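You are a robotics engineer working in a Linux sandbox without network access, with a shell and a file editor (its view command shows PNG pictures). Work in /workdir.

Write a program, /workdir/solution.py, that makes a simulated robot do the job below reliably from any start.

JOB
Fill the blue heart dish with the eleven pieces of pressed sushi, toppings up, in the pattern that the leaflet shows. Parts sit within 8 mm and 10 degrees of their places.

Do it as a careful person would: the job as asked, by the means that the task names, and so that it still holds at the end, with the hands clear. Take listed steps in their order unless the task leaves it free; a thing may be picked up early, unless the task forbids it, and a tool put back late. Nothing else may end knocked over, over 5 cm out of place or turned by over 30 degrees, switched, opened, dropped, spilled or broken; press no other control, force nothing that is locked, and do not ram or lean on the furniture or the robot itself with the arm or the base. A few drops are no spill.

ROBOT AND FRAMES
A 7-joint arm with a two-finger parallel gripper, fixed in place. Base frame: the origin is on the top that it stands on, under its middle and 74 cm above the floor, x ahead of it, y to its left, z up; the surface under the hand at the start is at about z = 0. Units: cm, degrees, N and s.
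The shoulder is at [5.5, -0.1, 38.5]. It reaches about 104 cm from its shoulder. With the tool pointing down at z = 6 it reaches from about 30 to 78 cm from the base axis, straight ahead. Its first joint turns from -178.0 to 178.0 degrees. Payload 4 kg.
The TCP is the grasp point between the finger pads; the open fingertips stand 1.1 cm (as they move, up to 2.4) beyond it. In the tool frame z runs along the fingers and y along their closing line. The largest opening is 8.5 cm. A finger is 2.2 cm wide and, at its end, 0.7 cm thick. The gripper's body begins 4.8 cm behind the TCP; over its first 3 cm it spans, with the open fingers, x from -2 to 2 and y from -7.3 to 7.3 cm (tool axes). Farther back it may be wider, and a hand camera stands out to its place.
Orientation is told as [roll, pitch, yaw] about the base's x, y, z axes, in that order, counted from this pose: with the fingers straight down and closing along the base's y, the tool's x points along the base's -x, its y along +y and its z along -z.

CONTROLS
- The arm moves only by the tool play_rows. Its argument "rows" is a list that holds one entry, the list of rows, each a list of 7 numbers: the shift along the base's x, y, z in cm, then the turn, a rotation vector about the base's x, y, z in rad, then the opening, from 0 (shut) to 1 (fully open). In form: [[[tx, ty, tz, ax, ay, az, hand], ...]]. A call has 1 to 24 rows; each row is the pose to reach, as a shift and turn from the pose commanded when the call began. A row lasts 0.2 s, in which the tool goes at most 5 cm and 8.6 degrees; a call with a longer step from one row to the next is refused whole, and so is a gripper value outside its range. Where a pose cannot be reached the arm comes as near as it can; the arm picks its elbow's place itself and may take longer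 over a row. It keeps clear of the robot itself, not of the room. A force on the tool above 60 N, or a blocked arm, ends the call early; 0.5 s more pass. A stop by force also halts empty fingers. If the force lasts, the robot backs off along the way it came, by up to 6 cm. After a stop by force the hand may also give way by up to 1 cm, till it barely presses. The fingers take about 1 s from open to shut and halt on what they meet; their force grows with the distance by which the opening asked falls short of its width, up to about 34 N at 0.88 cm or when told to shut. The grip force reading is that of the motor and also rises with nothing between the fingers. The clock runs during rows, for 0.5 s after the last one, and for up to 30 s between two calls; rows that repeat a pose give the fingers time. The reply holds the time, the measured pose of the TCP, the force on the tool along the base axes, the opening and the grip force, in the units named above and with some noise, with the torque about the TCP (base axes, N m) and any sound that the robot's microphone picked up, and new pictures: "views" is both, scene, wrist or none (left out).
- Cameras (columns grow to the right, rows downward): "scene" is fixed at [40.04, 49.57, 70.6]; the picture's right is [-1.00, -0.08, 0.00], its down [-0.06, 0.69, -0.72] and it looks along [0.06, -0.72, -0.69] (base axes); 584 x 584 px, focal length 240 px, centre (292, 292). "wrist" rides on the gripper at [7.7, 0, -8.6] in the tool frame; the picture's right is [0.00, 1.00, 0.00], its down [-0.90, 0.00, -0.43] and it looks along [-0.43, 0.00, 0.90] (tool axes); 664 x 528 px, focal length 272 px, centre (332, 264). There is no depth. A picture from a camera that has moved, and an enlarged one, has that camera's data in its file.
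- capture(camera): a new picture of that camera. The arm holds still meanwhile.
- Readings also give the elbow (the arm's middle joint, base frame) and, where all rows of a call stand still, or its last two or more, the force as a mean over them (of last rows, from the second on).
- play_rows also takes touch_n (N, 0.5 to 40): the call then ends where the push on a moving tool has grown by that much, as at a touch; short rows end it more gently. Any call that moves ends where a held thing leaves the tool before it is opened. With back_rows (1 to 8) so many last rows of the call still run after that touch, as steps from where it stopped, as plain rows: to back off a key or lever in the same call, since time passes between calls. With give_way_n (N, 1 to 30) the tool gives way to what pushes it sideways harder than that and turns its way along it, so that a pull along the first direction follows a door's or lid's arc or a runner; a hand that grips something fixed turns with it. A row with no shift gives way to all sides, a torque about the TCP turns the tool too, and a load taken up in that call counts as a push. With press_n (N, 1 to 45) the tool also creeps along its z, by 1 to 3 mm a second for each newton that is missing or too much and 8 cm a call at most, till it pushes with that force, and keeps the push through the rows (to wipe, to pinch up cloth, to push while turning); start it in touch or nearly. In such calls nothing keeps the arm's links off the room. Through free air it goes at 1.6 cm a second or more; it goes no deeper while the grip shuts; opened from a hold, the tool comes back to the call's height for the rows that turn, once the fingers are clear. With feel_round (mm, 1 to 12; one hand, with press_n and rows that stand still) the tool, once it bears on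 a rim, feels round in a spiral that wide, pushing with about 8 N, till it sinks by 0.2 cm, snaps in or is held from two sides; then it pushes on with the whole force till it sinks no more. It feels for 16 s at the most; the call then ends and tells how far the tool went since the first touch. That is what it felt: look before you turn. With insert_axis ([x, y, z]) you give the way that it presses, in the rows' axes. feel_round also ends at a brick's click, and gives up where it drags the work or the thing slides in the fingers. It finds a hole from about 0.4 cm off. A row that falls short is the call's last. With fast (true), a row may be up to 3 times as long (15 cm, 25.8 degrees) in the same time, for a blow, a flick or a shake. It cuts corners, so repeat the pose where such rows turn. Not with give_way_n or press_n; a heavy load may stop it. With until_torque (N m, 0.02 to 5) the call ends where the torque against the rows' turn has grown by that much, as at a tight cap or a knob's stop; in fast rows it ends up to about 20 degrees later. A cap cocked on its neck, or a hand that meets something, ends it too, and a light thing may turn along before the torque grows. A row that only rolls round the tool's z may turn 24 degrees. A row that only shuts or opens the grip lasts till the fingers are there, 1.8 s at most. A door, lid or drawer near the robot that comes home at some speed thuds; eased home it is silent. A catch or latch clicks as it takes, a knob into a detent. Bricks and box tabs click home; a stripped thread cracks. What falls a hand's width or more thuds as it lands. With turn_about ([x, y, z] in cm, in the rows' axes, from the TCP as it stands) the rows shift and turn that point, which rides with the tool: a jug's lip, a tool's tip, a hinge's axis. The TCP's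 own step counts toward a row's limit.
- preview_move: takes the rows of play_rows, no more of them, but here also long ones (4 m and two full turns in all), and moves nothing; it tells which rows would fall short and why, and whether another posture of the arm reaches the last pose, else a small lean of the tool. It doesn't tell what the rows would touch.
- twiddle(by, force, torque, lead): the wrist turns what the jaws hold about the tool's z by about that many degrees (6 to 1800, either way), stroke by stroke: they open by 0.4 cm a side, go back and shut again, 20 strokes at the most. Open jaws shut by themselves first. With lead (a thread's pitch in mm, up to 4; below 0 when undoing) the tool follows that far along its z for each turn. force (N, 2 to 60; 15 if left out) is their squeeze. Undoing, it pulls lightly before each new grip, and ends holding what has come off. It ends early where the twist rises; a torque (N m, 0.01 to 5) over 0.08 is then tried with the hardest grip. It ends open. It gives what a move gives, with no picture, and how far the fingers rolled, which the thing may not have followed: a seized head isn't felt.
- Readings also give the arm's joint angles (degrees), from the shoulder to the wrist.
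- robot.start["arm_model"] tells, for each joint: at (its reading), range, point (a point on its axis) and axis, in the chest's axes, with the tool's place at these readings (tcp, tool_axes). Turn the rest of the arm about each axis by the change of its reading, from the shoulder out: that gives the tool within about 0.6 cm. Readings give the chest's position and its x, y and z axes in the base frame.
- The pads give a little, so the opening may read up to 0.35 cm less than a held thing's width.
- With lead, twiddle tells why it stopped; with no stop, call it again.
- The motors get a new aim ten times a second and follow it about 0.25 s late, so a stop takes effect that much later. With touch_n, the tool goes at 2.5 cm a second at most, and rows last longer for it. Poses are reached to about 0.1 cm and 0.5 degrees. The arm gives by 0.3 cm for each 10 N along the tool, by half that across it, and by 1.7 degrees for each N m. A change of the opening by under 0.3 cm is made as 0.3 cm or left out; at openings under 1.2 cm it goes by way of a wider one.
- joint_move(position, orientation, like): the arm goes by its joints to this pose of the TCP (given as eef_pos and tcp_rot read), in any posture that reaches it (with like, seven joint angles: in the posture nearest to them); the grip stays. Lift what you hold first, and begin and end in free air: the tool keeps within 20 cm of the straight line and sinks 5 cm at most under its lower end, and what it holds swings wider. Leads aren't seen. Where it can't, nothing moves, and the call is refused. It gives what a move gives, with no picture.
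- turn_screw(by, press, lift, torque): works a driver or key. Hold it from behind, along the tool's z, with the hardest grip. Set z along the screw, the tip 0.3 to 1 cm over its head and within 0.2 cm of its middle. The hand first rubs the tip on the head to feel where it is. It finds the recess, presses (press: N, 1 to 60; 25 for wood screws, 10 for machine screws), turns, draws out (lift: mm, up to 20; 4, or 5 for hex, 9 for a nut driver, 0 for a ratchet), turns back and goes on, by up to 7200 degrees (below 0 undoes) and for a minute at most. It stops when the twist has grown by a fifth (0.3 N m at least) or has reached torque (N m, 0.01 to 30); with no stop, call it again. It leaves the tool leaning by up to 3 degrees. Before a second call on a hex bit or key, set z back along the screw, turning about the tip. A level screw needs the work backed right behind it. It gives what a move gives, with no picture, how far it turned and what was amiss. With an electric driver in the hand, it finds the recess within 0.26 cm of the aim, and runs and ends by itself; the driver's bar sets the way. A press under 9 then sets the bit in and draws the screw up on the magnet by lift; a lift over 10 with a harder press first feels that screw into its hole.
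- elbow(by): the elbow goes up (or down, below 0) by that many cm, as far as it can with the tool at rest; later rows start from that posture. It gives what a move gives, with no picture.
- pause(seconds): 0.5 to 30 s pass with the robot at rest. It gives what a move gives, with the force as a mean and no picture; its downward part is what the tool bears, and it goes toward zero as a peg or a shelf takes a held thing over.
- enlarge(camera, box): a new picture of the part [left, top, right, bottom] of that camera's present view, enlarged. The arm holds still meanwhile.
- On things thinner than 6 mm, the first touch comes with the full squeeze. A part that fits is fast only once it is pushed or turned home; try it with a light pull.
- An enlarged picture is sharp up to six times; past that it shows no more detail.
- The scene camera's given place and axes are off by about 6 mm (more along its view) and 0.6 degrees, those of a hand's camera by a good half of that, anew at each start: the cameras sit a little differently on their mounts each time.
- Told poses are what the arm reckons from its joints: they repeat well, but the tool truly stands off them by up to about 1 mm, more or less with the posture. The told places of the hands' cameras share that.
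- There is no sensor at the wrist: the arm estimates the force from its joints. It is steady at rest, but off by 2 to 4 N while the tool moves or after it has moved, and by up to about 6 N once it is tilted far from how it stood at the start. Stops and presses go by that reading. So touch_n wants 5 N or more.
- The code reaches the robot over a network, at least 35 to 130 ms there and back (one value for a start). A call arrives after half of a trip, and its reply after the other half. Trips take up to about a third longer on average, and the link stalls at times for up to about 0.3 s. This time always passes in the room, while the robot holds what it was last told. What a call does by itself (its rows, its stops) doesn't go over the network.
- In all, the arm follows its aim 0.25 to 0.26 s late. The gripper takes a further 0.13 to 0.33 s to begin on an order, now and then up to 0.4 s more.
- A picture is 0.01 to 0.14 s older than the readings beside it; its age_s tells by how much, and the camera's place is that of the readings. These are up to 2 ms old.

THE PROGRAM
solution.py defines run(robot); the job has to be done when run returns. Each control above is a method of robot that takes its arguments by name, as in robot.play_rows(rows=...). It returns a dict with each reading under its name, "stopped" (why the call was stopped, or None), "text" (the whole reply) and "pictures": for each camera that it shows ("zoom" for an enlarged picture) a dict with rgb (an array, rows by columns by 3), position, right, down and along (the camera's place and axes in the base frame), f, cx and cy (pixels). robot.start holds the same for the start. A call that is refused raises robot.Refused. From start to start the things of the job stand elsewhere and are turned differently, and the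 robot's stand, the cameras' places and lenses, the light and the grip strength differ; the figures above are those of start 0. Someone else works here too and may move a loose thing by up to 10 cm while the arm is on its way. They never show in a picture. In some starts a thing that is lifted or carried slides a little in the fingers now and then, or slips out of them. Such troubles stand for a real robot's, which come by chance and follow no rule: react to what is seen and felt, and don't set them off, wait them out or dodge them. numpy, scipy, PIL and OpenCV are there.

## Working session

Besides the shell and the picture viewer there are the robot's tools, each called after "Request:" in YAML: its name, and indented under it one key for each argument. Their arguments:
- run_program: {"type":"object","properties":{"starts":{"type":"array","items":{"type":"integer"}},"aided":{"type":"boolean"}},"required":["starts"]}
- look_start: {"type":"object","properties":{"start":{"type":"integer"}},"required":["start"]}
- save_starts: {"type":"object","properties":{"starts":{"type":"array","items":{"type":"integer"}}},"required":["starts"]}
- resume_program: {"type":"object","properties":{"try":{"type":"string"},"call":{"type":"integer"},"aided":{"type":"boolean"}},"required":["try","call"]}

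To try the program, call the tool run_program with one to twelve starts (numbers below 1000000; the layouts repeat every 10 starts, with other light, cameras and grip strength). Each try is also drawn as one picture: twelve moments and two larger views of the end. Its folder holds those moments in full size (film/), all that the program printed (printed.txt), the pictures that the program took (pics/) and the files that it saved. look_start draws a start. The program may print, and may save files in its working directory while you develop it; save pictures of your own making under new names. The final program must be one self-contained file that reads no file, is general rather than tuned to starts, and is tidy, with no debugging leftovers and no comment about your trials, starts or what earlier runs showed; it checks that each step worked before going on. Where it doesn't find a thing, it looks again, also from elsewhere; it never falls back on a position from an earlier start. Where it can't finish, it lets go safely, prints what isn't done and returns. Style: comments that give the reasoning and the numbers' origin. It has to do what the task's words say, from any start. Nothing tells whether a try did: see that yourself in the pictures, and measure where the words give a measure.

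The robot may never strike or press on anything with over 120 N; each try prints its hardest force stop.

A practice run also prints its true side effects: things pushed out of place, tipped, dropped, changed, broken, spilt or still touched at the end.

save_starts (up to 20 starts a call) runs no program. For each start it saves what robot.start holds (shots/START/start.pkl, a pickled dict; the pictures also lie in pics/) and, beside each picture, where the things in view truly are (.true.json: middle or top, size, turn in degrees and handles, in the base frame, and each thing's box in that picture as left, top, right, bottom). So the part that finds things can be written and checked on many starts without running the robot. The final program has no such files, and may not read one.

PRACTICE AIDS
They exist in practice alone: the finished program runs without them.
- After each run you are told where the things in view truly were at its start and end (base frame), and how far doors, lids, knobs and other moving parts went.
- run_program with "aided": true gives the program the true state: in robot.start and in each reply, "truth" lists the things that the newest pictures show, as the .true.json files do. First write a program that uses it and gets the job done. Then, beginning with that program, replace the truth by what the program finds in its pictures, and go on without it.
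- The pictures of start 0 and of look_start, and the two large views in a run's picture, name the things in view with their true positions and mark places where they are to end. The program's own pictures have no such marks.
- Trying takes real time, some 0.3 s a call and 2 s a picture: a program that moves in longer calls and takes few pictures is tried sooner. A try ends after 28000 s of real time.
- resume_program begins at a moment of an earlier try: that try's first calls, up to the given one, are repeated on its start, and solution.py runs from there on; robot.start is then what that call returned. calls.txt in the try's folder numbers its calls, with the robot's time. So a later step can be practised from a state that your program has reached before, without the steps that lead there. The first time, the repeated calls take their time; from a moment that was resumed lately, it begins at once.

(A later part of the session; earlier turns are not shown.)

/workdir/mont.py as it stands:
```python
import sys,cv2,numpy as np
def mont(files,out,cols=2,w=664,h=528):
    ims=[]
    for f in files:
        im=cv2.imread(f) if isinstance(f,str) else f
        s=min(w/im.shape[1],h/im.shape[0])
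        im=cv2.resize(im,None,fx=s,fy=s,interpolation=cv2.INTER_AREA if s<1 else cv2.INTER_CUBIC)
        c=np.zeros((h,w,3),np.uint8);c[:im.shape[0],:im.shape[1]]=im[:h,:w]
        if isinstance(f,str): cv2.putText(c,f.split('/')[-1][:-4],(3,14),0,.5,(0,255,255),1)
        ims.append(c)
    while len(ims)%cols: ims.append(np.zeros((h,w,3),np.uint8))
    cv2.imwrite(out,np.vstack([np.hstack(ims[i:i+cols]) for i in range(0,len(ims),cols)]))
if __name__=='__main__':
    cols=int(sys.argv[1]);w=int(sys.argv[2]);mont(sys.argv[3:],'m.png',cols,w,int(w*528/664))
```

Request:
run_program:
  starts: [1]

```text
start 1: the program ran to its end; ended at 83 s after 64 calls; force stops 0; side effects: mo egg broken; picture: runs/005_start1/film.png
truly, at the start (base frame, cm): heart dish middle [34.6, 1.5, 1.1], turned -138.0 degrees; salmon sushi fan middle [57.3, 5.2, 1.6], turned -126.0 degrees; salmon sushi fan middle [13.6, -16.1, 1.6], turned -49.0 degrees; tuna sushi fan middle [19.0, -34.3, 1.6], turned -129.0 degrees; tuna sushi fan middle [53.8, 23.8, 1.6], turned -41.0 degrees; cucumber sushi bar middle [51.9, 11.9, 1.6], turned -132.0 degrees; cucumber sushi bar middle [8.1, -25.2, 1.6], turned -43.0 degrees; radish sushi square middle [64.6, 12.7, 1.6], turned -128.0 degrees; radish sushi square middle [25.6, -26.3, 1.6], turned -135.0 degrees; egg sushi square middle [46.0, 16.9, 1.6], turned -146.0 degrees; egg sushi square middle [19.2, -21.7, 1.6], turned -117.0 degrees; nori sushi square middle [59.4, 18.5, 1.6], turned -133.0 degrees; brown sushi tray middle [16.1, -25.0, 0.7], turned -129.0 degrees; sushi heart leaflet middle [57.8, -20.7, 13.3], turned -135.0 degrees
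truly, at the end (base frame, cm): heart dish middle [34.6, 1.5, 1.1], turned -138.0 degrees; salmon sushi fan middle [57.3, 5.2, 1.6], turned -126.0 degrees; salmon sushi fan middle [13.6, -16.1, 1.6], turned -49.0 degrees; tuna sushi fan middle [19.0, -34.3, 1.6], turned -129.0 degrees; tuna sushi fan middle [53.8, 23.8, 1.6], turned -41.0 degrees; cucumber sushi bar middle [51.9, 11.9, 1.6], turned -132.0 degrees; cucumber sushi bar middle [8.1, -25.2, 1.6], turned -43.0 degrees; radish sushi square middle [64.6, 12.7, 1.6], turned -128.0 degrees; radish sushi square middle [25.6, -26.3, 1.6], turned -135.0 degrees; egg sushi square middle [46.0, 16.9, 1.6], turned -146.0 degrees; egg sushi square middle [19.2, -21.7, 1.6], turned -117.0 degrees; nori sushi square middle [59.4, 18.5, 1.6], turned -133.0 degrees; steel sushi tray middle [55.3, 14.8, 0.7], turned -136.0 degrees; napkin middle [68.4, 31.4, 2.3], its own corners [[67.9, 29.7, 0.1], [76.0, 26.1, 0.2], [65.6, 36.9, 5.3], [64.8, 41.1, 0.1]], 15% lying open; sushi heart leaflet middle [57.8, -20.7, 13.3], turned -135.0 degrees
, 0.7] 8.53 0.0 None
8.5 7.2 [ 0. -0.  0.] [ 0.1 -0.   0. ] [-0.2, -0.8, 0.7] 8.53 0.0 None
8.5 8.0 [ 0. -0.  0.] [ 0.1 -0.   0. ] [-0.2, -1.0, 0.7] 8.53 0.0 None
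8.5 10.4 [ 0. -0.  0.] [ 0.1 -0.   0. ] [-0.3, -0.9, 0.8] 8.53 0.1 None
8.5 11.2 [-0.05 -0.    0.  ] [ 0.1 -0.   0. ] [-0.2, -0.9, 0.6] 8.53 0.0 None
8.5 11.9 [0.01 0.05 0.  ] [ 0.1 -0.   0. ] [-0.7, 0.1, -0.2] 8.53 0.0 None
8.5 12.7 [-0.04  0.04  0.  ] [ 0.1 -0.   0. ] [-0.8, 0.1, -0.1] 8.53 0.1 None
8.5 13.5 [ 0.03 -0.01 -0.02] [ 0.1 -0.   0. ] [0.8, -0.5, -0.6] 8.53 0.0 None
8.5 14.3 [ 0.07 -0.   -0.02] [ 0.1 -0.   0. ] [0.8, -0.5, -0.6] 8.53 0.1 None
8.5 15.1 [ 0.03 -0.05 -0.02] [ 0.1 -0.   0. ] [1.2, -0.1, -1.3] 8.53 0.1 None
8.5 15.9 [ 0.    0.   -0.02] [ 0.1 -0.   0. ] [0.5, -0.8, 0.0] 8.53 0.0 None
8.5 16.6 [ 0.01 -0.04 -0.04] [ 0.1  0.1 -0. ] [-0.7, 0.3, 0.6] 8.53 0.1 None
8.5 17.7 [ 0.   -0.03  0.04] [ 0.1  0.1 -0. ] [-0.1, -0.4, 0.4] 8.53 0.0 None
8.5 18.6 [-0.06  0.03  0.06] [-0.  -0.1  0.1] [0.6, -0.4, -2.1] 8.53 0.0 None
8.5 19.6 [-0.03  0.04 -0.06] [0.1 0.2 0.1] [-0.2, -0.8, 0.8] 8.53 0.1 None
8.5 20.6 [-0.02  0.02 -0.01] [ 0.1 -0.1  0. ] [0.5, 1.0, -0.2] 8.53 0.0 None
8.5 22.4 [-0.02  0.06 -0.03] [0.1 0.1 0.1] [0.3, -0.8, 2.0] 8.53 0.1 None
8.5 24.2 [-0.02  0.04  0.01] [ 0.1 -0.   0. ] [1.3, -0.6, 0.0] 8.53 0.0 None
8.5 25.9 [-0.03 -0.01 -0.08] [ 0.1  0.1 -0. ] [0.4, 0.7, 2.0] 8.53 0.0 None
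8.5 27.7 [-0.04  0.    0.02] [ 0.1 -0.   0. ] [-0.5, 0.6, -0.5] 8.53 0.0 None
8.5 30.5 [0.01 0.09 0.  ] [0.1 0.1 0.1] [-1.7, -0.3, 1.3] 8.53 0.1 None
8.5 33.3 [0.05 0.04 0.09] [ 0.1 -0.   0.1] [-0.1, -2.0, -2.6] 8.53 0.1 None
8.5 36.1 [ 0.04 -0.02 -0.02] [0.1 0.1 0.1] [0.2, 0.0, 0.3] 8.53 0.0 None
8.5 38.9 [ 0.   -0.06  0.01] [ 0.1 -0.   0.1] [-0.3, -1.3, 0.0] 8.53 0.0 None
3.3 61.2 [ 0.01 -0.02 -0.04] [ 0.   0.  -0.1] [-1.1, -1.7, 0.5] 3.31 0.1 None
2.9 63.2 [-0.01 -0.04  0.03] [ 0.   0.  -0.1] [-1.3, -1.2, 1.2] 2.92 1.7 stopped in row 3: the held thing left the tool; the commanded pose is now the measured one
2.5 65.0 [0.   0.   0.02] [0. 0. 0.] [-1.2, -1.1, 1.4] 2.66 4.0 None
2.1 66.6 [0.   0.   0.03] [0. 0. 0.] [-1.0, -1.2, 1.4] 2.38 7.7 None
3.3 70.8 [ 0.02 -0.05 -0.01] [0. 0. 0.] [1.4, -1.8, 0.7] 3.31 0.0 None
2.9 72.3 [ 0.02 -0.05 -0.01] [0. 0. 0.] [1.4, -1.7, 0.7] 2.95 0.4 None
2.5 73.7 [ 0.02 -0.05  0.  ] [0. 0. 0.] [1.4, -1.7, 1.1] 2.56 3.3 None
2.1 75.3 [ 0.01 -0.05 -0.01] [0. 0. 0.] [1.4, -1.8, 0.8] 2.38 8.0 None
0 79.7 [ 0.01 -0.04  0.  ] [0. 0. 0.] [0.9, -2.5, 1.0] 1.15 28.7 None
```

```bash
cd /workdir; ls runs/005_start1/pics/*zoom.png; python3 mont.py 2 664 $(ls runs/005_start1/pics/*zoom.png | head -4); cp m.png m0.png;  python3 mont.py 4 440 $(ls runs/005_start1/pics/*zoom.png | tail -n +5)
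```

```text
runs/005_start1/pics/035_zoom.png
runs/005_start1/pics/037_zoom.png
runs/005_start1/pics/040_zoom.png
runs/005_start1/pics/042_zoom.png
runs/005_start1/pics/044_zoom.png
runs/005_start1/pics/047_zoom.png
runs/005_start1/pics/049_zoom.png
runs/005_start1/pics/051_zoom.png
runs/005_start1/pics/055_zoom.png
runs/005_start1/pics/061_zoom.png
runs/005_start1/pics/064_zoom.png
runs/005_start1/pics/070_zoom.png
runs/005_start1/pics/074_zoom.png
runs/005_start1/pics/078_zoom.png
```

View /workdir/m0.png

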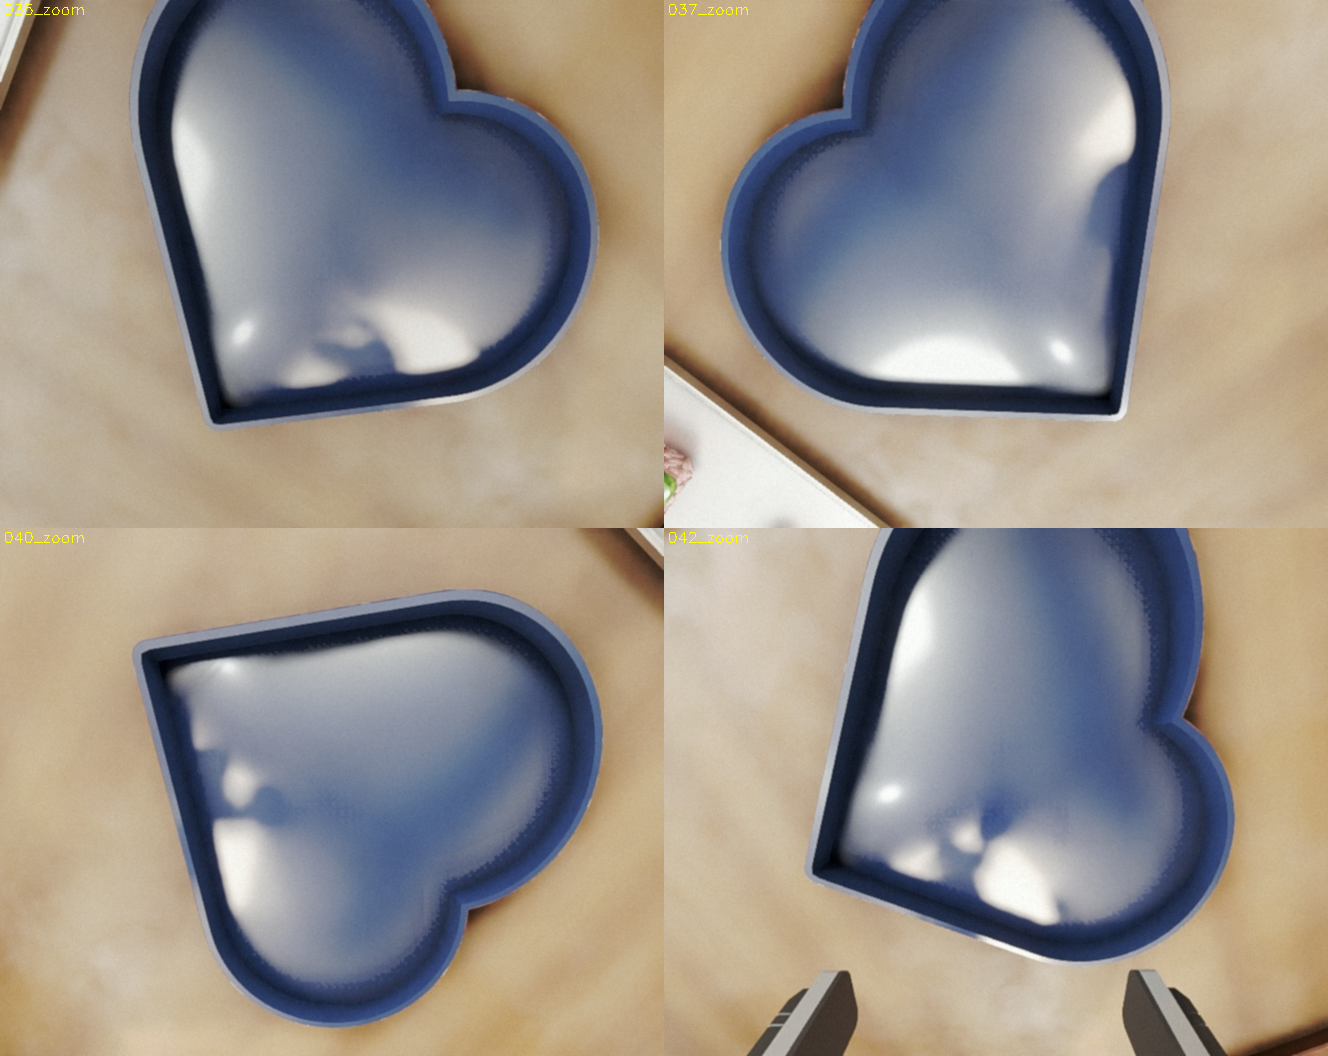

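View /workdir/m.png

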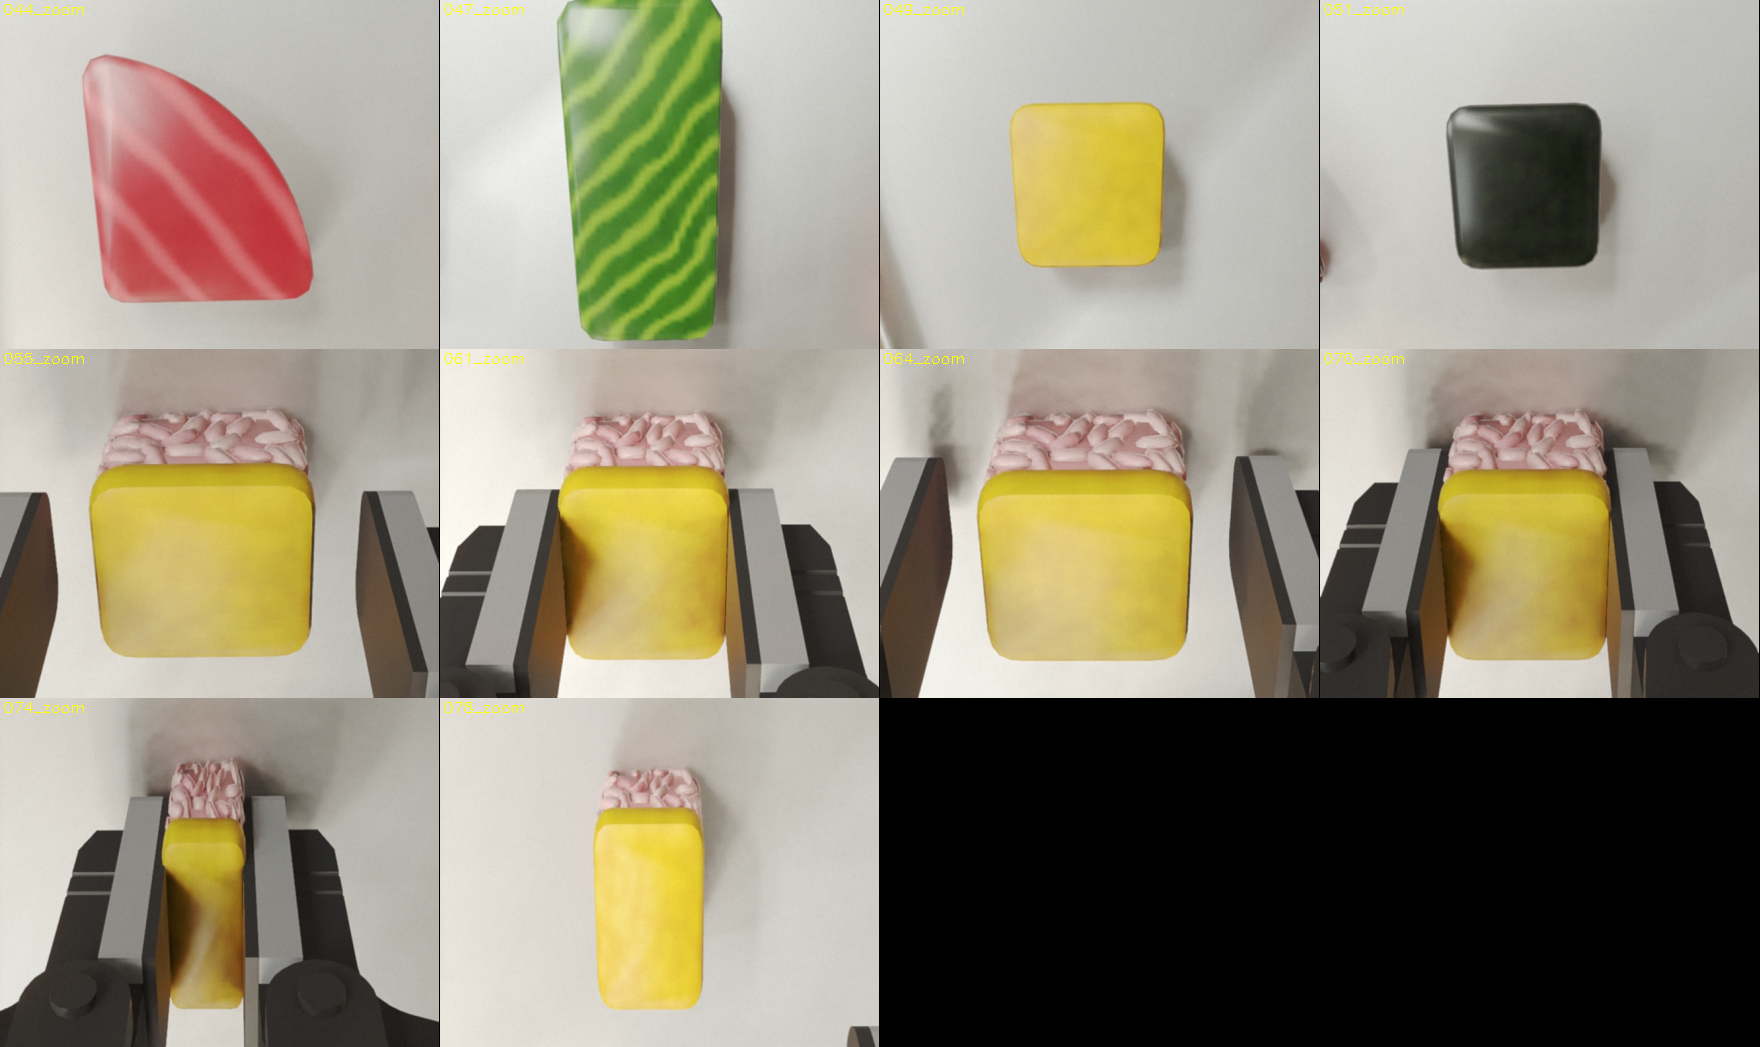

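```bash
cd /workdir; cat > geo1.py <<'E'
import cv2,json,numpy as np,glob
from scipy.optimize import least_squares
from scipy.spatial.transform import Rotation as Ro
from scipy.ndimage import map_coordinates,gaussian_filter1d
def load(f):
    j=json.load(open(f[:-4]+'.json'));j['rgb']=cv2.imread(f)[...,::-1].astype(np.float32);return j
def proj(v,P,m):
    R=np.array([v['right'],v['down'],v['along']]);q=(P-np.array(v['position']))@R.T-m[:3]
    q=q@Ro.from_rotvec(m[3:]).as_matrix()
    return np.stack([v['cx']-.5+v['f']*q[...,0]/q[...,2],v['cy']-.5+v['f']*q[...,1]/q[...,2]],-1)
def samp(v,uv): return np.stack([map_coordinates(v['rgb'][...,c],[uv[...,1],uv[...,0]],order=1,cval=np.nan) for c in range(3)],-1)
def heart(S,t):
    P=[];N=[]
    for s in np.linspace(.5,S,30): P.append([s,-t]);N.append([0,-1])
    for a in np.radians(np.linspace(-88,75,45)): n=np.array([np.cos(a),np.sin(a)]);P.append(np.array([S,S/2])+n*(S/2+t));N.append(n)
    P=np.array(P);N=np.array(N,float);P=np.vstack([P,P[::-1,::-1]]);N=np.vstack([N,N[::-1,::-1]])
    return P,N
def place(P,x,z,vec=False):
    c,s=np.cos(x[2]),np.sin(x[2]);Q=P@np.array([[c,s],[-s,c]])
    return np.c_[Q+(0 if vec else x[:2]),np.full(len(P),0 if vec else z)]
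if __name__=='__main__':
    d='runs/005_start1/pics/'
    V=[load(d+f'{i:03d}_zoom.png') for i in (35,37,40,42)]
    # top-down view for the convention
    g=np.mgrid[-11:11:.04,-11:11:.04];P=np.stack([34.6+g[1],1.5-g[0],0*g[0]+2.1],-1)
    cv2.imwrite('m.png',np.nan_to_num(samp(V[2],proj(V[2],P,np.zeros(6))))[...,::-1])
    yaw=np.radians(-138+45)
    L=(16.78/2-.55*2**.5)
    x=np.r_[34.6-L*np.cos(yaw+np.pi/4),1.5-L*np.sin(yaw+np.pi/4),yaw,9.9,.55,np.zeros(6)]
    best=None
    for k in range(4):
        yaw=np.radians(-138+45+90*k);x[:3]=34.6-L*np.cos(yaw+np.pi/4),1.5-L*np.sin(yaw+np.pi/4),yaw
        P,N=heart(9.9,.55);c=samp(V[2],proj(V[2],place(P-N*.8,x,2.1),np.zeros(6)));sc=np.nanmean(c[:,2]-c[:,0]);print(k,sc)
        if best is None or sc>best[0]: best=(sc,x.copy())
    x=best[1]
    for rng in [1.2,.5,.2,.15]:
        obs=[]
        for v in V:
            P,N=heart(x[3],x[4]);W=place(P,x,2.1);n=place(N,x,0,True);s=np.arange(-rng,rng,.02)
            c=samp(v,proj(v,W[:,None]+n[:,None]*s[:,None],x[5:]))
            f=np.clip(c[...,0]-c[...,2],0,None);gr=gaussian_filter1d(f,1.5,axis=1,order=1)
            ok=np.isfinite(gr).all(1)&(((np.array(v['position'])-W)*n).sum(1)<0)
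            o=s[np.nan_to_num(gr).argmax(1)];uv=proj(v,W+n*o[:,None],x[5:])
            tn=proj(v,W+np.cross([0,0,1],n)*.01,x[5:])-proj(v,W,x[5:]);nn=np.c_[tn[:,1],-tn[:,0]];nn/=np.linalg.norm(nn,axis=1)[:,None]
            obs.append((v,ok,uv,nn))
        def res(x):
            W=place(heart(x[3],x[4])[0],x,2.1)
            return np.concatenate([(((proj(v,W,x[5:])-uv)*nn).sum(1)/v['f']*22)[ok] for v,ok,uv,nn in obs]+[x[5:8]/.4*.03,x[8:]/.006*.03])
        r=least_squares(res,x,loss='soft_l1',f_scale=.03);x=r.x
        print(x.round(3),np.degrees(x[2]),np.degrees(x[8:]),np.median(abs(r.fun)))
    print('centre',x[:2]+L*np.array([np.cos(x[2]+np.pi/4),np.sin(x[2]+np.pi/4)]))
    np.save('x.npy',x)
    s=np.arange(-1.6,.4,.01);rows=[]
    for v in V:
        P,N=heart(x[3],x[4]);W=place(P,x,2.1);n=place(N,x,0,True)
        c=samp(v,proj(v,W[:,None]+n[:,None]*s[:,None],x[5:]));rows.append(c)
        gr=np.nanmean(abs(np.gradient(c.mean(-1),axis=1)),0);print([round(s[i],2) for i in range(1,len(s)-1) if gr[i]>gr[i-1] and gr[i]>=gr[i+1] and gr[i]>1.5])
    cv2.imwrite('m.png',cv2.resize(np.nan_to_num(np.hstack(rows))[...,::-1],None,fx=1.5,fy=3))
E
python3 geo1.py
```

```text
0 33.467064
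1 26.389595
2 -0.25451803
3 15.998178
[ 2.9533e+01  7.1960e+00 -1.6040e+00  9.9370e+00  5.7600e-01  3.5300e-01
 -2.7600e-01  6.5000e-02  3.0000e-03 -3.0000e-03 -9.0000e-03] -91.92988114324234 [ 0.17223916 -0.18508504 -0.51631699] 0.01149376490500232
[ 2.9501e+01  7.1590e+00 -1.5980e+00  9.9390e+00  5.8700e-01  3.2700e-01
 -2.9900e-01  3.1000e-02  2.0000e-03  0.0000e+00 -1.5000e-02] -91.58082065868095 [ 9.79446340e-02  1.28123763e-04 -8.42620880e-01] 0.013404916372640496
[ 2.9497e+01  7.1540e+00 -1.5980e+00  9.9390e+00  5.8700e-01  3.3400e-01
 -2.9200e-01  3.4000e-02  2.0000e-03 -0.0000e+00 -1.5000e-02] -91.5423080295909 [ 0.11662324 -0.00486561 -0.88035599] 0.0036128046060262308
[ 2.9506e+01  7.1670e+00 -1.5990e+00  9.9420e+00  5.8500e-01  3.3200e-01
 -3.0900e-01  2.7000e-02  1.0000e-03 -1.0000e-03 -1.4000e-02] -91.6398813938411 [ 0.07485271 -0.04140195 -0.7787858 ] 0.011214938364084583
centre [34.73255922  1.63236977]
[np.float64(-1.46), np.float64(-1.43), np.float64(-1.4), np.float64(-0.3), np.float64(-0.04), np.float64(0.0)]
[np.float64(-1.46), np.float64(-0.3), np.float64(-0.04)]
[np.float64(-0.3), np.float64(-0.04), np.float64(0.01)]
[np.float64(-1.45), np.float64(-1.38), np.float64(-0.29), np.float64(-0.03)][ WARN:0@1.289] global loadsave.cpp:1063 imwrite_ Unsupported depth image for selected encoder is fallbacked to CV_8U.
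```

View /workdir/m.png

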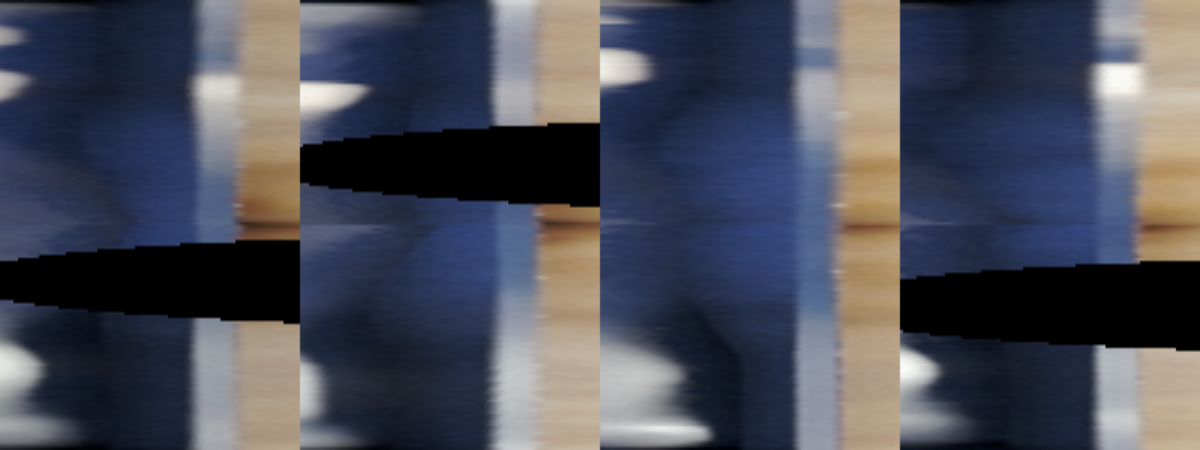

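```bash
cd /workdir; cat > aided.py <<'E'
import json
import numpy as np
from scipy.spatial.transform import Rotation as Ro
AXIS=np.array([6.0,0]); 
def unit(a): a=np.radians(a); return np.array([np.cos(a),np.sin(a)])
def wrap(a,p=360): return (a+p/2)%p-p/2
def turn(v,a): c,s=unit(a); return np.array([c*v[0]-s*v[1],s*v[0]+c*v[1]])
def az(p): return np.degrees(np.arctan2(p[1]-AXIS[1],p[0]-AXIS[0]))
def axes(h,pitch): return Ro.from_euler('ZY',[h,pitch],degrees=True).as_matrix()@np.diag([1.,-1,-1])
def tip(g): return np.sqrt(5.67**2-(g/2-.55)**2)-3.22
def wrist_r(q): return np.linalg.norm(q[:2]+31*np.sin(np.radians(q[4]))*unit(q[3])-AXIS)
LOG=open('log.txt','w'); TR=open('truth.jsonl','w')
def log(*a): print(*a,file=LOG,flush=True)
class Arm:
    def __init__(s,robot):
        s.robot=robot; s.r=robot.start; s.g=8.5; s.n=0
        s.q=np.array([*s.r['eef_pos'],az(s.r['eef_pos'])+s.r['joint angles'][6],0]); s.sync()
    def sync(s):
        s.p=np.array(s.r['eef_pos']); s.R=Ro.from_euler('xyz',s.r['tcp_rot'],degrees=True).as_matrix()@np.diag([-1.,1,-1])
        h=np.degrees(np.arctan2(s.R[0,1],-s.R[1,1]))
        s.q=np.array([*s.p,s.q[3]+wrap(h-s.q[3]),-np.degrees(np.arcsin(s.R[2,0]))])
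    def row(s,q,g): return [*(q[:3]-s.p),*Ro.from_matrix(axes(q[3],q[4])@s.R.T).as_rotvec(),g/8.5]
    def path(s,a,b,v):
        n=int(max(np.linalg.norm(b[:3]-a[:3])/v,np.linalg.norm(b[3:]-a[3:])/8))+1
        out=[]
        for k in range(1,n+1):
            q=a+(b-a)*k/n
            if k<n:
                w=q[:2]+31*np.sin(np.radians(q[4]))*unit(q[3])-AXIS; r=np.linalg.norm(w)
                if r<24.8: q[:2]+=w/r*(24.8-r)
            out.append(q)
        return out
    def go(s,*qs,g=None,v=3.5,hold=0,views='none'):
        g=s.g if g is None else g
        for attempt in range(4):
            P=[];a=s.q
            for b in qs: b=np.array(b,float); P+=s.path(a,b,v); a=b
            P+=[P[-1]]*hold
            while P:
                c,P=P[:20],P[20:]
                s.r=s.robot.play_rows(rows=[[s.row(q,g) for q in c]],views='none' if P else views); s.g=g
                if s.r['stopped']:
                    log('   STOP',s.r['t'],s.r['stopped'],s.r['finger_gap'],s.r['grasp_force']); s.sync(); qs=qs[-1:]; break
                s.q=c[-1]; s.p=s.q[:3]; s.R=axes(*s.q[3:])
            else: break
        e=np.array(s.r['eef_pos'])-qs[-1][:3]
        if np.linalg.norm(e)>.2: log('   off',e.round(2),s.r['text'][:200].replace('\n','|'))
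        if views!='none': s.note(s.r,'full')
        return s.r
    def note(s,r,tag):
        s.truth=r['truth']; p=list(r['pictures'].values())[0]
        print(json.dumps(dict(tag=tag,t=s.r['t'],pos=list(map(float,p['position'])),f=p['f'],eef=s.r['eef_pos'],rot=s.r['tcp_rot'],gap=s.r['finger_gap'],truth=r['truth'])),file=TR,flush=True)
    def zoom(s,P,half,tag):
        C=s.p+s.R@[7.7,0,-8.6];q=s.R.T@(np.array(P)-C)
        z=q@[-.43,0,.903];u=332+272.4*q[1]/z;v=264+272.4*(q@[-.903,0,-.43])/z;h=272.4*half/z
        r=s.robot.enlarge(camera='wrist',box=[int(max(0,u-h*1.257)),int(max(0,v-h)),int(min(664,u+h*1.257)),int(min(528,v+h))])
        s.note(r,tag)
SL=[('salmon',(9.9+2.45+.08,2.5-.12),-90),('salmon',(2.5-.12,9.9+2.45+.08),90),('tuna',(9.9+2.45+.08,7.4+.05),0),('tuna',(7.4+.05,9.9+2.45+.08),0),
    ('cucumber',(6.7,1.53),0),('cucumber',(1.53,6.7),90),('radish',(1.62,1.62),0),('nori',(4.87,4.87),0),('egg',(8.3,4.87),0),('egg',(4.87,8.3),0),('radish',(8.3,8.3),0)]
def dish(tr):
    d=[t for t in tr if t['name']=='heart dish'][0]
    return np.array(d['centre'][:2])-7.68*unit(d['yaw']+90),d['yaw']+45
def grasps(kind):
    if kind in('salmon','tuna'):
        for th in (45,30,60,15,75):
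            # closing line through the apex's rounding centre
            w=5.3-.55*sum(unit(th)); c=np.array([-1.9,-1.9])+unit(th)*(w/2-.45)+turn([0,1],th)*(45-th)/60
            for sd in (90,-90): yield c,th+sd,w,abs(th-45)/15
    else:
        for h in ((0,180) if kind=='cucumber' else (0,90,180,270)): yield np.zeros(2),h,3.1,0
def pose(xy,yaw,g,pitch,zt,w):
    c=xy+turn(g[0],yaw); a=az(c); h=a+wrap(yaw+g[1]-a)
    R=axes(h,pitch); p=np.array([*c,zt+1.1*abs(np.sin(np.radians(pitch)))])-R[:,2]*(tip(w)-.0)
    p[:2]-=.4*np.tan(np.radians(pitch))*unit(h)
    return np.array([*p,h,pitch])
def run(robot):
    a=Arm(robot); D=float(DEPTH)
    a.go([*a.q[:2],max(32,a.q[2]),a.q[3],0])
    known={}
    views=[-60,-20,20]
    if az(a.q)>-20: views=views[::-1]
    sd=-90 if a.q[3]<az(a.q) else 90
    for z in views:
        a.go([*(AXIS+33*unit(z)),31,z+sd,0],views='wrist',v=4.5)
        for t in a.truth: known[(t['name'],round(t['centre'][0]),round(t['centre'][1]))]=t
    for t in robot.start['truth']: known[(t['name'],round(t['centre'][0]),round(t['centre'][1]))]=t
    O,dy=dish(known.values())
    todo=[t for t in known.values() if any(k in t['name'] for k in('fan','bar','square'))]
    def look():
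        c=O+turn([6.2,6.2],dy); h=az(c)+np.clip(a.q[3]-az(a.q),-100,100)
        q=np.array([*(c-4*unit(h)),15,h,0]); r=wrist_r(q)
        if r<26: q[:2]+=unit(az(q))*(26-r)
        a.go([*a.q[:2],max(a.q[2],8),*a.q[3:]],q); a.zoom([*c,2.3],11,'dish')
    look()
    for kind,uv,sy in SL:
        for attempt in range(3):
            O,dy=dish(a.truth)
            best=None
            for t in todo:
                if kind not in t['name']: continue
                for g in grasps(kind):
                    for sym in ([0] if kind in('salmon','tuna') else [0,180] if kind=='cucumber' else [0,90,180,270]):
                        for pitch in range(-18,19,2):
                            dd=D+.5*abs(np.sin(np.radians(pitch)))
                            p1=pose(np.array(t['centre'][:2]),t['yaw'],g,pitch,2.7-dd,g[2]); p2=pose(O+turn(uv,dy),dy+sy+sym,g,pitch,2.8,g[2]-.45)
                            cost=g[3]+abs(pitch)/2+sum(20*max(0,24.8-wrist_r(p))+(abs(p[3]-az(p))/90)**4+max(0,abs(p[3]-az(p))-50)*max(0,24-np.linalg.norm(p[:2]-AXIS))*.1 for p in(p1,p2))
                            if best is None or cost<best[0]: best=(cost,t,g,sym,pitch,dd)
            cost,t,g,sym,pitch,dd=best
            log(kind,t['centre'],'cost %.1f'%cost,'h',g[1],'pitch',pitch)
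            up=np.array([0,0,4,0,0])
            for k in range(3):
                p1=pose(np.array(t['centre'][:2]),t['yaw'],g,pitch,t['foot_top_z'][1]-dd,g[2])
                a.go([*a.q[:2],max(a.q[2],8),*a.q[3:]],p1+up,g=g[2]+1.8,views='wrist'); 
                c=[u for u in a.truth if u['name']==t['name']]
                if not c: log('   not seen'); break
                u=min(c,key=lambda u:np.linalg.norm(np.subtract(u['centre'],t['centre'])))
                mv=np.linalg.norm(np.subtract(u['centre'],t['centre'])); t.update(u)
                if mv<.15: break
                log('   MOVED',u)
            a.zoom([*t['centre'][:2],2.3],4.5,'pre '+kind)
            a.go(p1,v=2); a.go(p1,g=g[2]-.5,hold=2)
            log('   grip',a.r['finger_gap'],a.r['grasp_force'],a.r['joint angles'])
            p2=pose(O+turn(uv,dy),dy+sy+sym,g,pitch,2.8,g[2]-.45)
            hov=p2+[0,0,2.2,0,0]
            a.go([*p1[:2],hov[2]+.5,*p1[3:]],hov+[0,0,.5,0,0],hov,v=3); a.zoom(a.p+a.R@[1,0,2.5],8,'hover '+kind)
            c=[u for u in a.truth if u['name']==t['name']]
            u=min(c,key=lambda u:np.linalg.norm(np.subtract(u['centre'],a.p+[0,0,-2.5]))) if c else None
            tg=O+turn(uv,dy)
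            log('   hover',a.r['finger_gap'],a.r['grasp_force'],a.r['joint angles'],u and (np.round(u['centre'][:2]-tg,2),round(u['centre'][2]-(1.55+hov[2]-p1[2]),2),round(wrap(u['yaw']-dy-sy-sym),1),u['tilt']))
            if a.r['grasp_force']<.6:
                log('   LOST',u); a.go(a.q+[0,0,14,0,0],g=8.5,views='wrist'); log([u for u in a.truth if u['name']==t['name']]); todo.remove(t); look(); break
            O2,dy2=dish(a.truth)
            if np.linalg.norm(O2-O)>.15: log('   DISH MOVED',O2-O,dy2-dy); O,dy=O2,dy2; p2=pose(O+turn(uv,dy),dy+sy+sym,g,pitch,2.8,g[2]-.45); a.go(p2+[0,0,2.2,0,0])
            elif u: p2[:2]-=np.array(u['centre'][:2])-tg; p2[3]-=wrap(u['yaw']-dy-sy-sym); a.go(p2+[0,0,2.2,0,0])
            a.go(p2,v=.7); a.go(p2,g=g[2]+.5,hold=3); log('   force',a.r['wrist_force'])
            look(); todo.remove(t)
            O,dy=dish(a.truth);tg=O+turn(uv,dy)
            u=min([u for u in a.truth if u['name']==t['name']],key=lambda u:np.linalg.norm(np.subtract(u['centre'][:2],tg)))
            log('   placed',turn(u['centre'][:2]-tg,-dy).round(2),round(wrap(u['yaw']-dy-sy-sym),1),u['tilt'],u['foot_top_z'])
            break
DEPTH=1.0
E
cp aided.py solution.py
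```

```text
(no output)
```

Request:
run_program:
  starts: [1]
  aided: true

```text
start 1: the program ran to its end; ended at 185 s after 128 calls; force stops 0; side effects: none; picture: runs/006_start1/film.png
truly, at the start (base frame, cm): heart dish middle [34.6, 1.5, 1.1], turned -138.0 degrees; salmon sushi fan middle [57.3, 5.2, 1.6], turned -126.0 degrees; salmon sushi fan middle [13.6, -16.1, 1.6], turned -49.0 degrees; tuna sushi fan middle [19.0, -34.3, 1.6], turned -129.0 degrees; tuna sushi fan middle [53.8, 23.8, 1.6], turned -41.0 degrees; cucumber sushi bar middle [51.9, 11.9, 1.6], turned -132.0 degrees; cucumber sushi bar middle [8.1, -25.2, 1.6], turned -43.0 degrees; radish sushi square middle [64.6, 12.7, 1.6], turned -128.0 degrees; radish sushi square middle [25.6, -26.3, 1.6], turned -135.0 degrees; egg sushi square middle [46.0, 16.9, 1.6], turned -146.0 degrees; egg sushi square middle [19.2, -21.7, 1.6], turned -117.0 degrees; nori sushi square middle [59.4, 18.5, 1.6], turned -133.0 degrees; brown sushi tray middle [16.1, -25.0, 0.7], turned -129.0 degrees; sushi heart leaflet middle [57.8, -20.7, 13.3], turned -135.0 degrees
truly, at the end (base frame, cm): heart dish middle [34.7, 1.5, 1.1], turned -138.0 degrees; salmon sushi fan middle [31.4, -5.5, 2.0], turned 178.0 degrees; salmon sushi fan middle [41.7, 4.2, 2.0], turned -2.0 degrees; tuna sushi fan middle [41.4, -0.8, 2.0], turned -93.0 degrees; tuna sushi fan middle [36.2, -5.8, 2.0], turned -95.0 degrees; cucumber sushi bar middle [30.7, 0.1, 2.0], turned -93.0 degrees; cucumber sushi bar middle [36.1, 5.4, 2.0], turned -3.0 degrees; radish sushi square middle [37.4, -1.4, 2.0], turned 176.0 degrees; radish sushi square middle [31.0, 5.4, 2.0], turned -93.0 degrees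; egg sushi square middle [33.9, -1.3, 2.0], turned 177.0 degrees; egg sushi square middle [37.5, 2.2, 2.0], turned -93.0 degrees; nori sushi square middle [34.1, 2.3, 2.0], turned 177.0 degrees; steel sushi tray middle [55.3, 14.8, 0.7], turned -136.0 degrees; sushi heart leaflet middle [57.8, -20.7, 13.3], turned -135.0 degrees; brown sushi tray middle [16.1, -25.0, 0.7], turned -129.0 degrees
```

```bash
cd /workdir; cat runs/006_start1/log.txt; ls runs/006_start1/pics/*zoom.png | tail -12 | xargs python3 mont.py 4 440
```

```text
salmon [57.3, 5.2, 1.6] cost 0.0 h 135 pitch 0
   grip 4.1 1.6 [-15.9, 64.9, -39.5, 90.8, 54.2, 45.1, -38.6]
   hover 4.1 1.6 [-4.6, 42.2, 8.5, 141.5, 60.1, -6.8, -96.9] (array([0.01, 0.03]), np.float64(0.08), 0.0, 0)
   force [0.9, -1.0, 1.7]
   placed [0.06 0.12] 0.0 0 [0.8, 3.1]
salmon [13.6, -16.1, 1.6] cost 8.0 h -30 pitch 14
   STOP 31.9 stopped in row 3: the held thing left the tool; the commanded pose is now the measured one 4.25 5.1
   grip 4.18 2.0 [-71.5, 52.0, -0.7, 142.9, 59.7, -1.8, -67.3]
   hover 4.18 1.6 [-28.0, 56.8, -41.1, 111.7, 41.2, 40.4, -71.1] (array([0.05, 0.12]), np.float64(-0.04), -1.0, 0)
   force [-1.1, 0.2, -0.9]
   placed [-0.   -0.35] 1.0 0 [0.8, 3.1]
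tuna [53.8, 23.8, 1.6] cost 0.4 h 135 pitch 0
   grip 4.1 2.8 [-2.2, 73.4, -55.8, 88.0, 68.9, 58.1, 19.6]
   hover 4.1 1.7 [-40.2, 53.0, -43.2, 133.2, 85.5, 33.3, -32.0] (array([-0.05, -0.  ]), np.float64(-0.02), 0.0, 0)
   force [-0.6, -0.7, 1.5]
   placed [-0.1   0.04] 1.0 0 [0.8, 3.1]
tuna [19.0, -34.3, 1.6] cost 0.5 h 135 pitch 0
   grip 4.1 2.2 [-91.5, 55.1, -31.8, 122.7, 76.2, 26.5, 3.3]
   hover 4.07 1.8 [-32.6, 56.0, -47.1, 124.4, 76.8, 38.7, -29.7] (array([ 0.02, -0.02]), np.float64(-0.02), 0.0, 0)
   force [-1.0, -0.6, 1.7]
   placed [-0.08 -0.09] 0.0 0 [0.8, 3.1]
cucumber [51.9, 11.9, 1.6] cost 2.8 h 180 pitch 4
   grip 2.74 3.0 [-12.2, 67.8, -49.0, 95.5, 64.0, 53.9, -17.2]
   hover 2.74 2.9 [-27.8, 56.3, -49.0, 142.7, 96.9, 43.3, -17.6] (array([-0.04,  0.06]), np.float64(-0.12), 0.0, 0)
   force [0.1, -2.0, 0.6]
   placed [0.03 0.06] 0.0 0 [0.8, 3.1]
cucumber [8.1, -25.2, 1.6] cost 0.0 h 0 pitch 0
   grip 2.74 2.9 [-112.5, 58.2, -36.9, 142.1, 113.0, 33.4, -68.9]
   hover 2.74 2.8 [-29.3, 62.7, -58.9, 132.0, 87.3, 49.5, -97.1] (array([0.03, 0.07]), np.float64(-0.09), -1.0, 0)
   force [-0.1, -1.5, 0.9]
   placed [0.13 0.03] 0.0 0 [0.8, 3.1]
radish [25.6, -26.3, 1.6] cost 0.0 h 90 pitch 0
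   grip 2.74 3.2 [-87.2, 63.1, -49.0, 127.9, 90.1, 42.4, -75.4]
   hover 2.74 3.1 [-28.3, 65.6, -62.2, 141.1, 94.9, 54.1, -111.1] (array([0.01, 0.1 ]), np.float64(0.01), 0.0, 0)
   force [-0.2, 0.3, 0.5]
   placed [0.1  0.01] 0.0 0 [0.8, 3.1]
nori [59.4, 18.5, 1.6] cost 0.0 h 180 pitch 0
   grip 2.74 3.0 [-10.4, 81.6, -67.6, 78.6, 76.3, 70.0, -17.1]
   hover 2.74 3.1 [-37.1, 65.9, -62.8, 136.6, 91.5, 54.2, -97.1] (array([-0.07,  0.01]), np.float64(-0.09), 0.0, 0)
   force [-3.4, -0.3, 0.0]
   placed [-0.01  0.03] -1.0 0 [0.8, 3.1]
egg [46.0, 16.9, 1.6] cost 0.0 h 180 pitch 0
   grip 2.74 3.0 [-14.6, 75.8, -64.5, 107.6, 83.0, 61.9, -54.0]
   hover 2.74 3.6 [-44.3, 65.9, -62.6, 136.9, 91.8, 54.1, -90.3] (array([ 0.01, -0.06]), np.float64(-0.09), 0.0, 0)
   force [1.2, 0.5, 0.6]
   placed [-0.03 -0.09] 0.0 0 [0.8, 3.1]
egg [19.2, -21.7, 1.6] cost 0.0 h 90 pitch 0
   grip 2.74 2.6 [-96.0, 68.3, -53.7, 140.9, 104.3, 50.6, -70.0]
   hover 2.74 2.7 [-39.0, 69.2, -66.4, 130.1, 88.0, 58.9, -89.4] (array([ 0.01, -0.01]), np.float64(0.01), 0.0, 0)
   force [-1.2, -1.3, 1.0]
   placed [ 0.01 -0.09] 0.0 0 [0.8, 3.1]
radish [64.6, 12.7, 1.6] cost 0.0 h 180 pitch 0
   grip 2.74 2.9 [-14.6, 84.4, -70.5, 69.6, 77.4, 73.9, -0.5]
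   hover 2.74 2.7 [-45.5, 69.8, -67.3, 130.2, 87.7, 60.1, -83.1] (array([ 0.08, -0.08]), np.float64(0.01), 0.0, 0)
   force [0.6, 0.5, 1.2]
   placed [-0.11 -0.02] -1.0 0 [0.8, 3.1]
```

View /workdir/m.png

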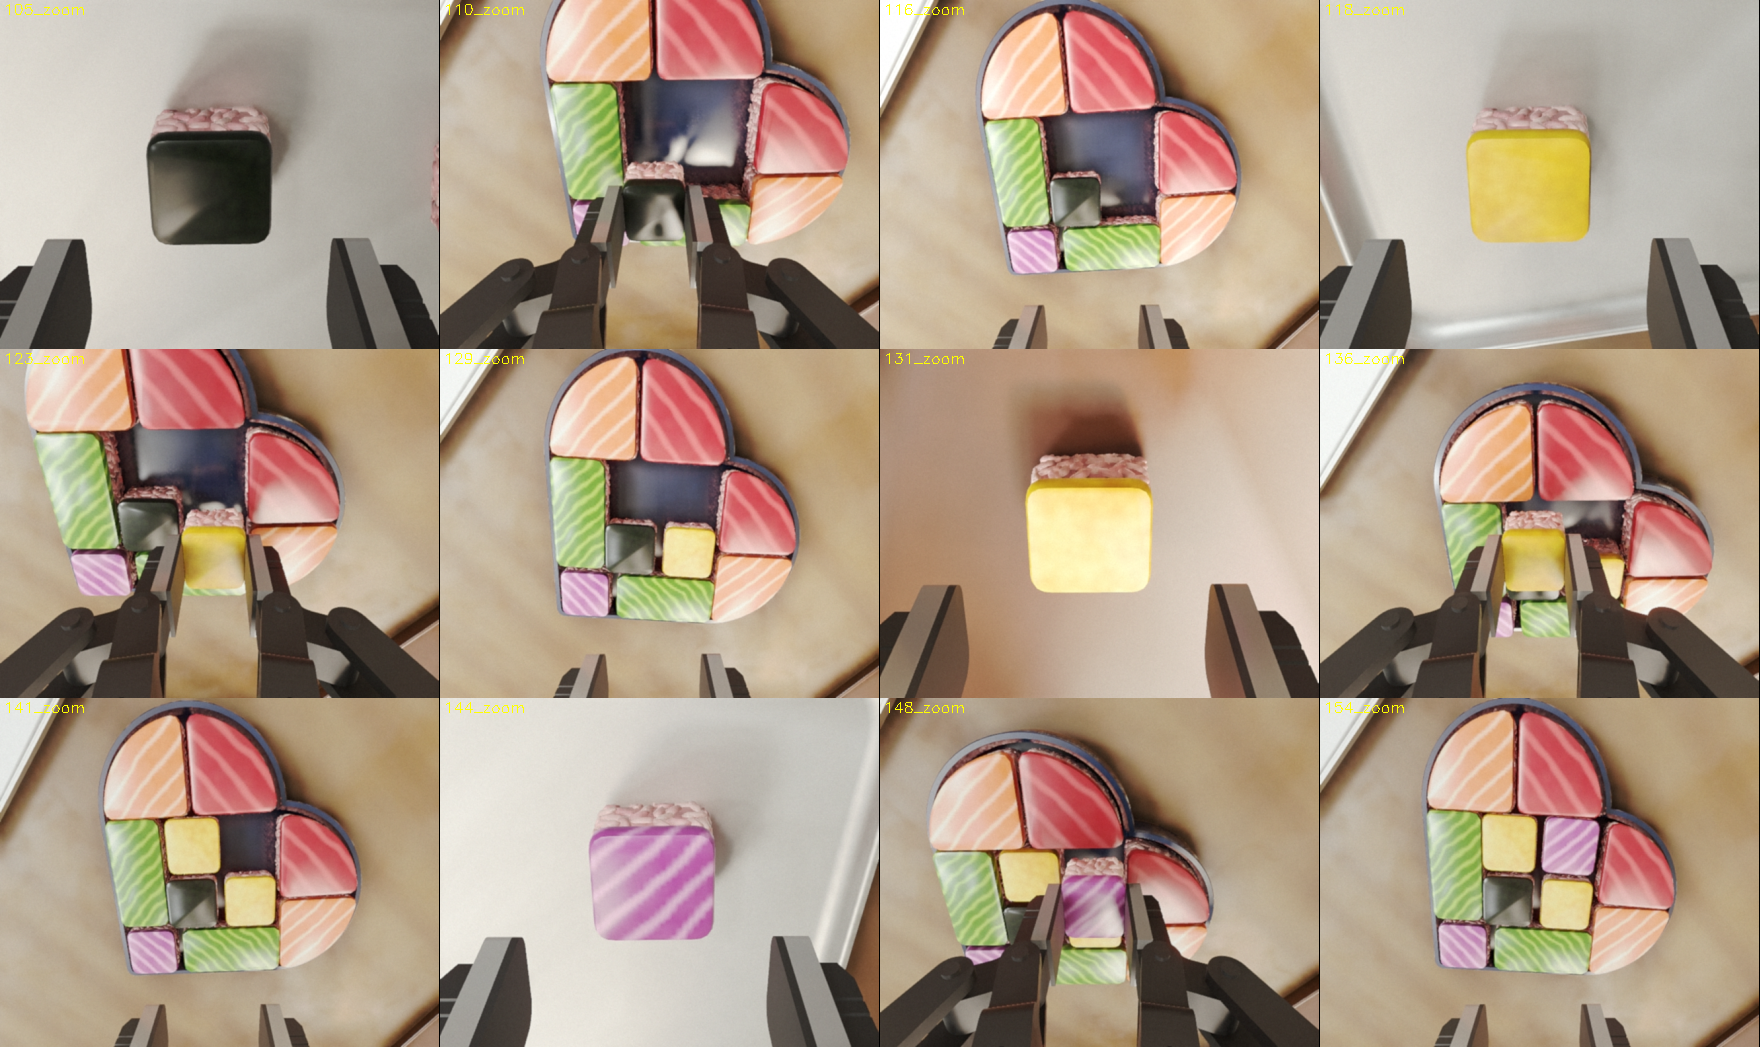

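```bash
cd /workdir; sed -i 's/pitch,2.8,g\[2\]-.45/pitch,3.22,g[2]-.45/g' aided.py; sed -i "s/a.r\['joint angles'\]/np.round(a.r['elbow'])/g; s/g=g\[2\]-.5,/g=g[2]-(.5 if g[2]<4 else .65),/" aided.py; cp aided.py solution.py
```

```text
(no output)
```

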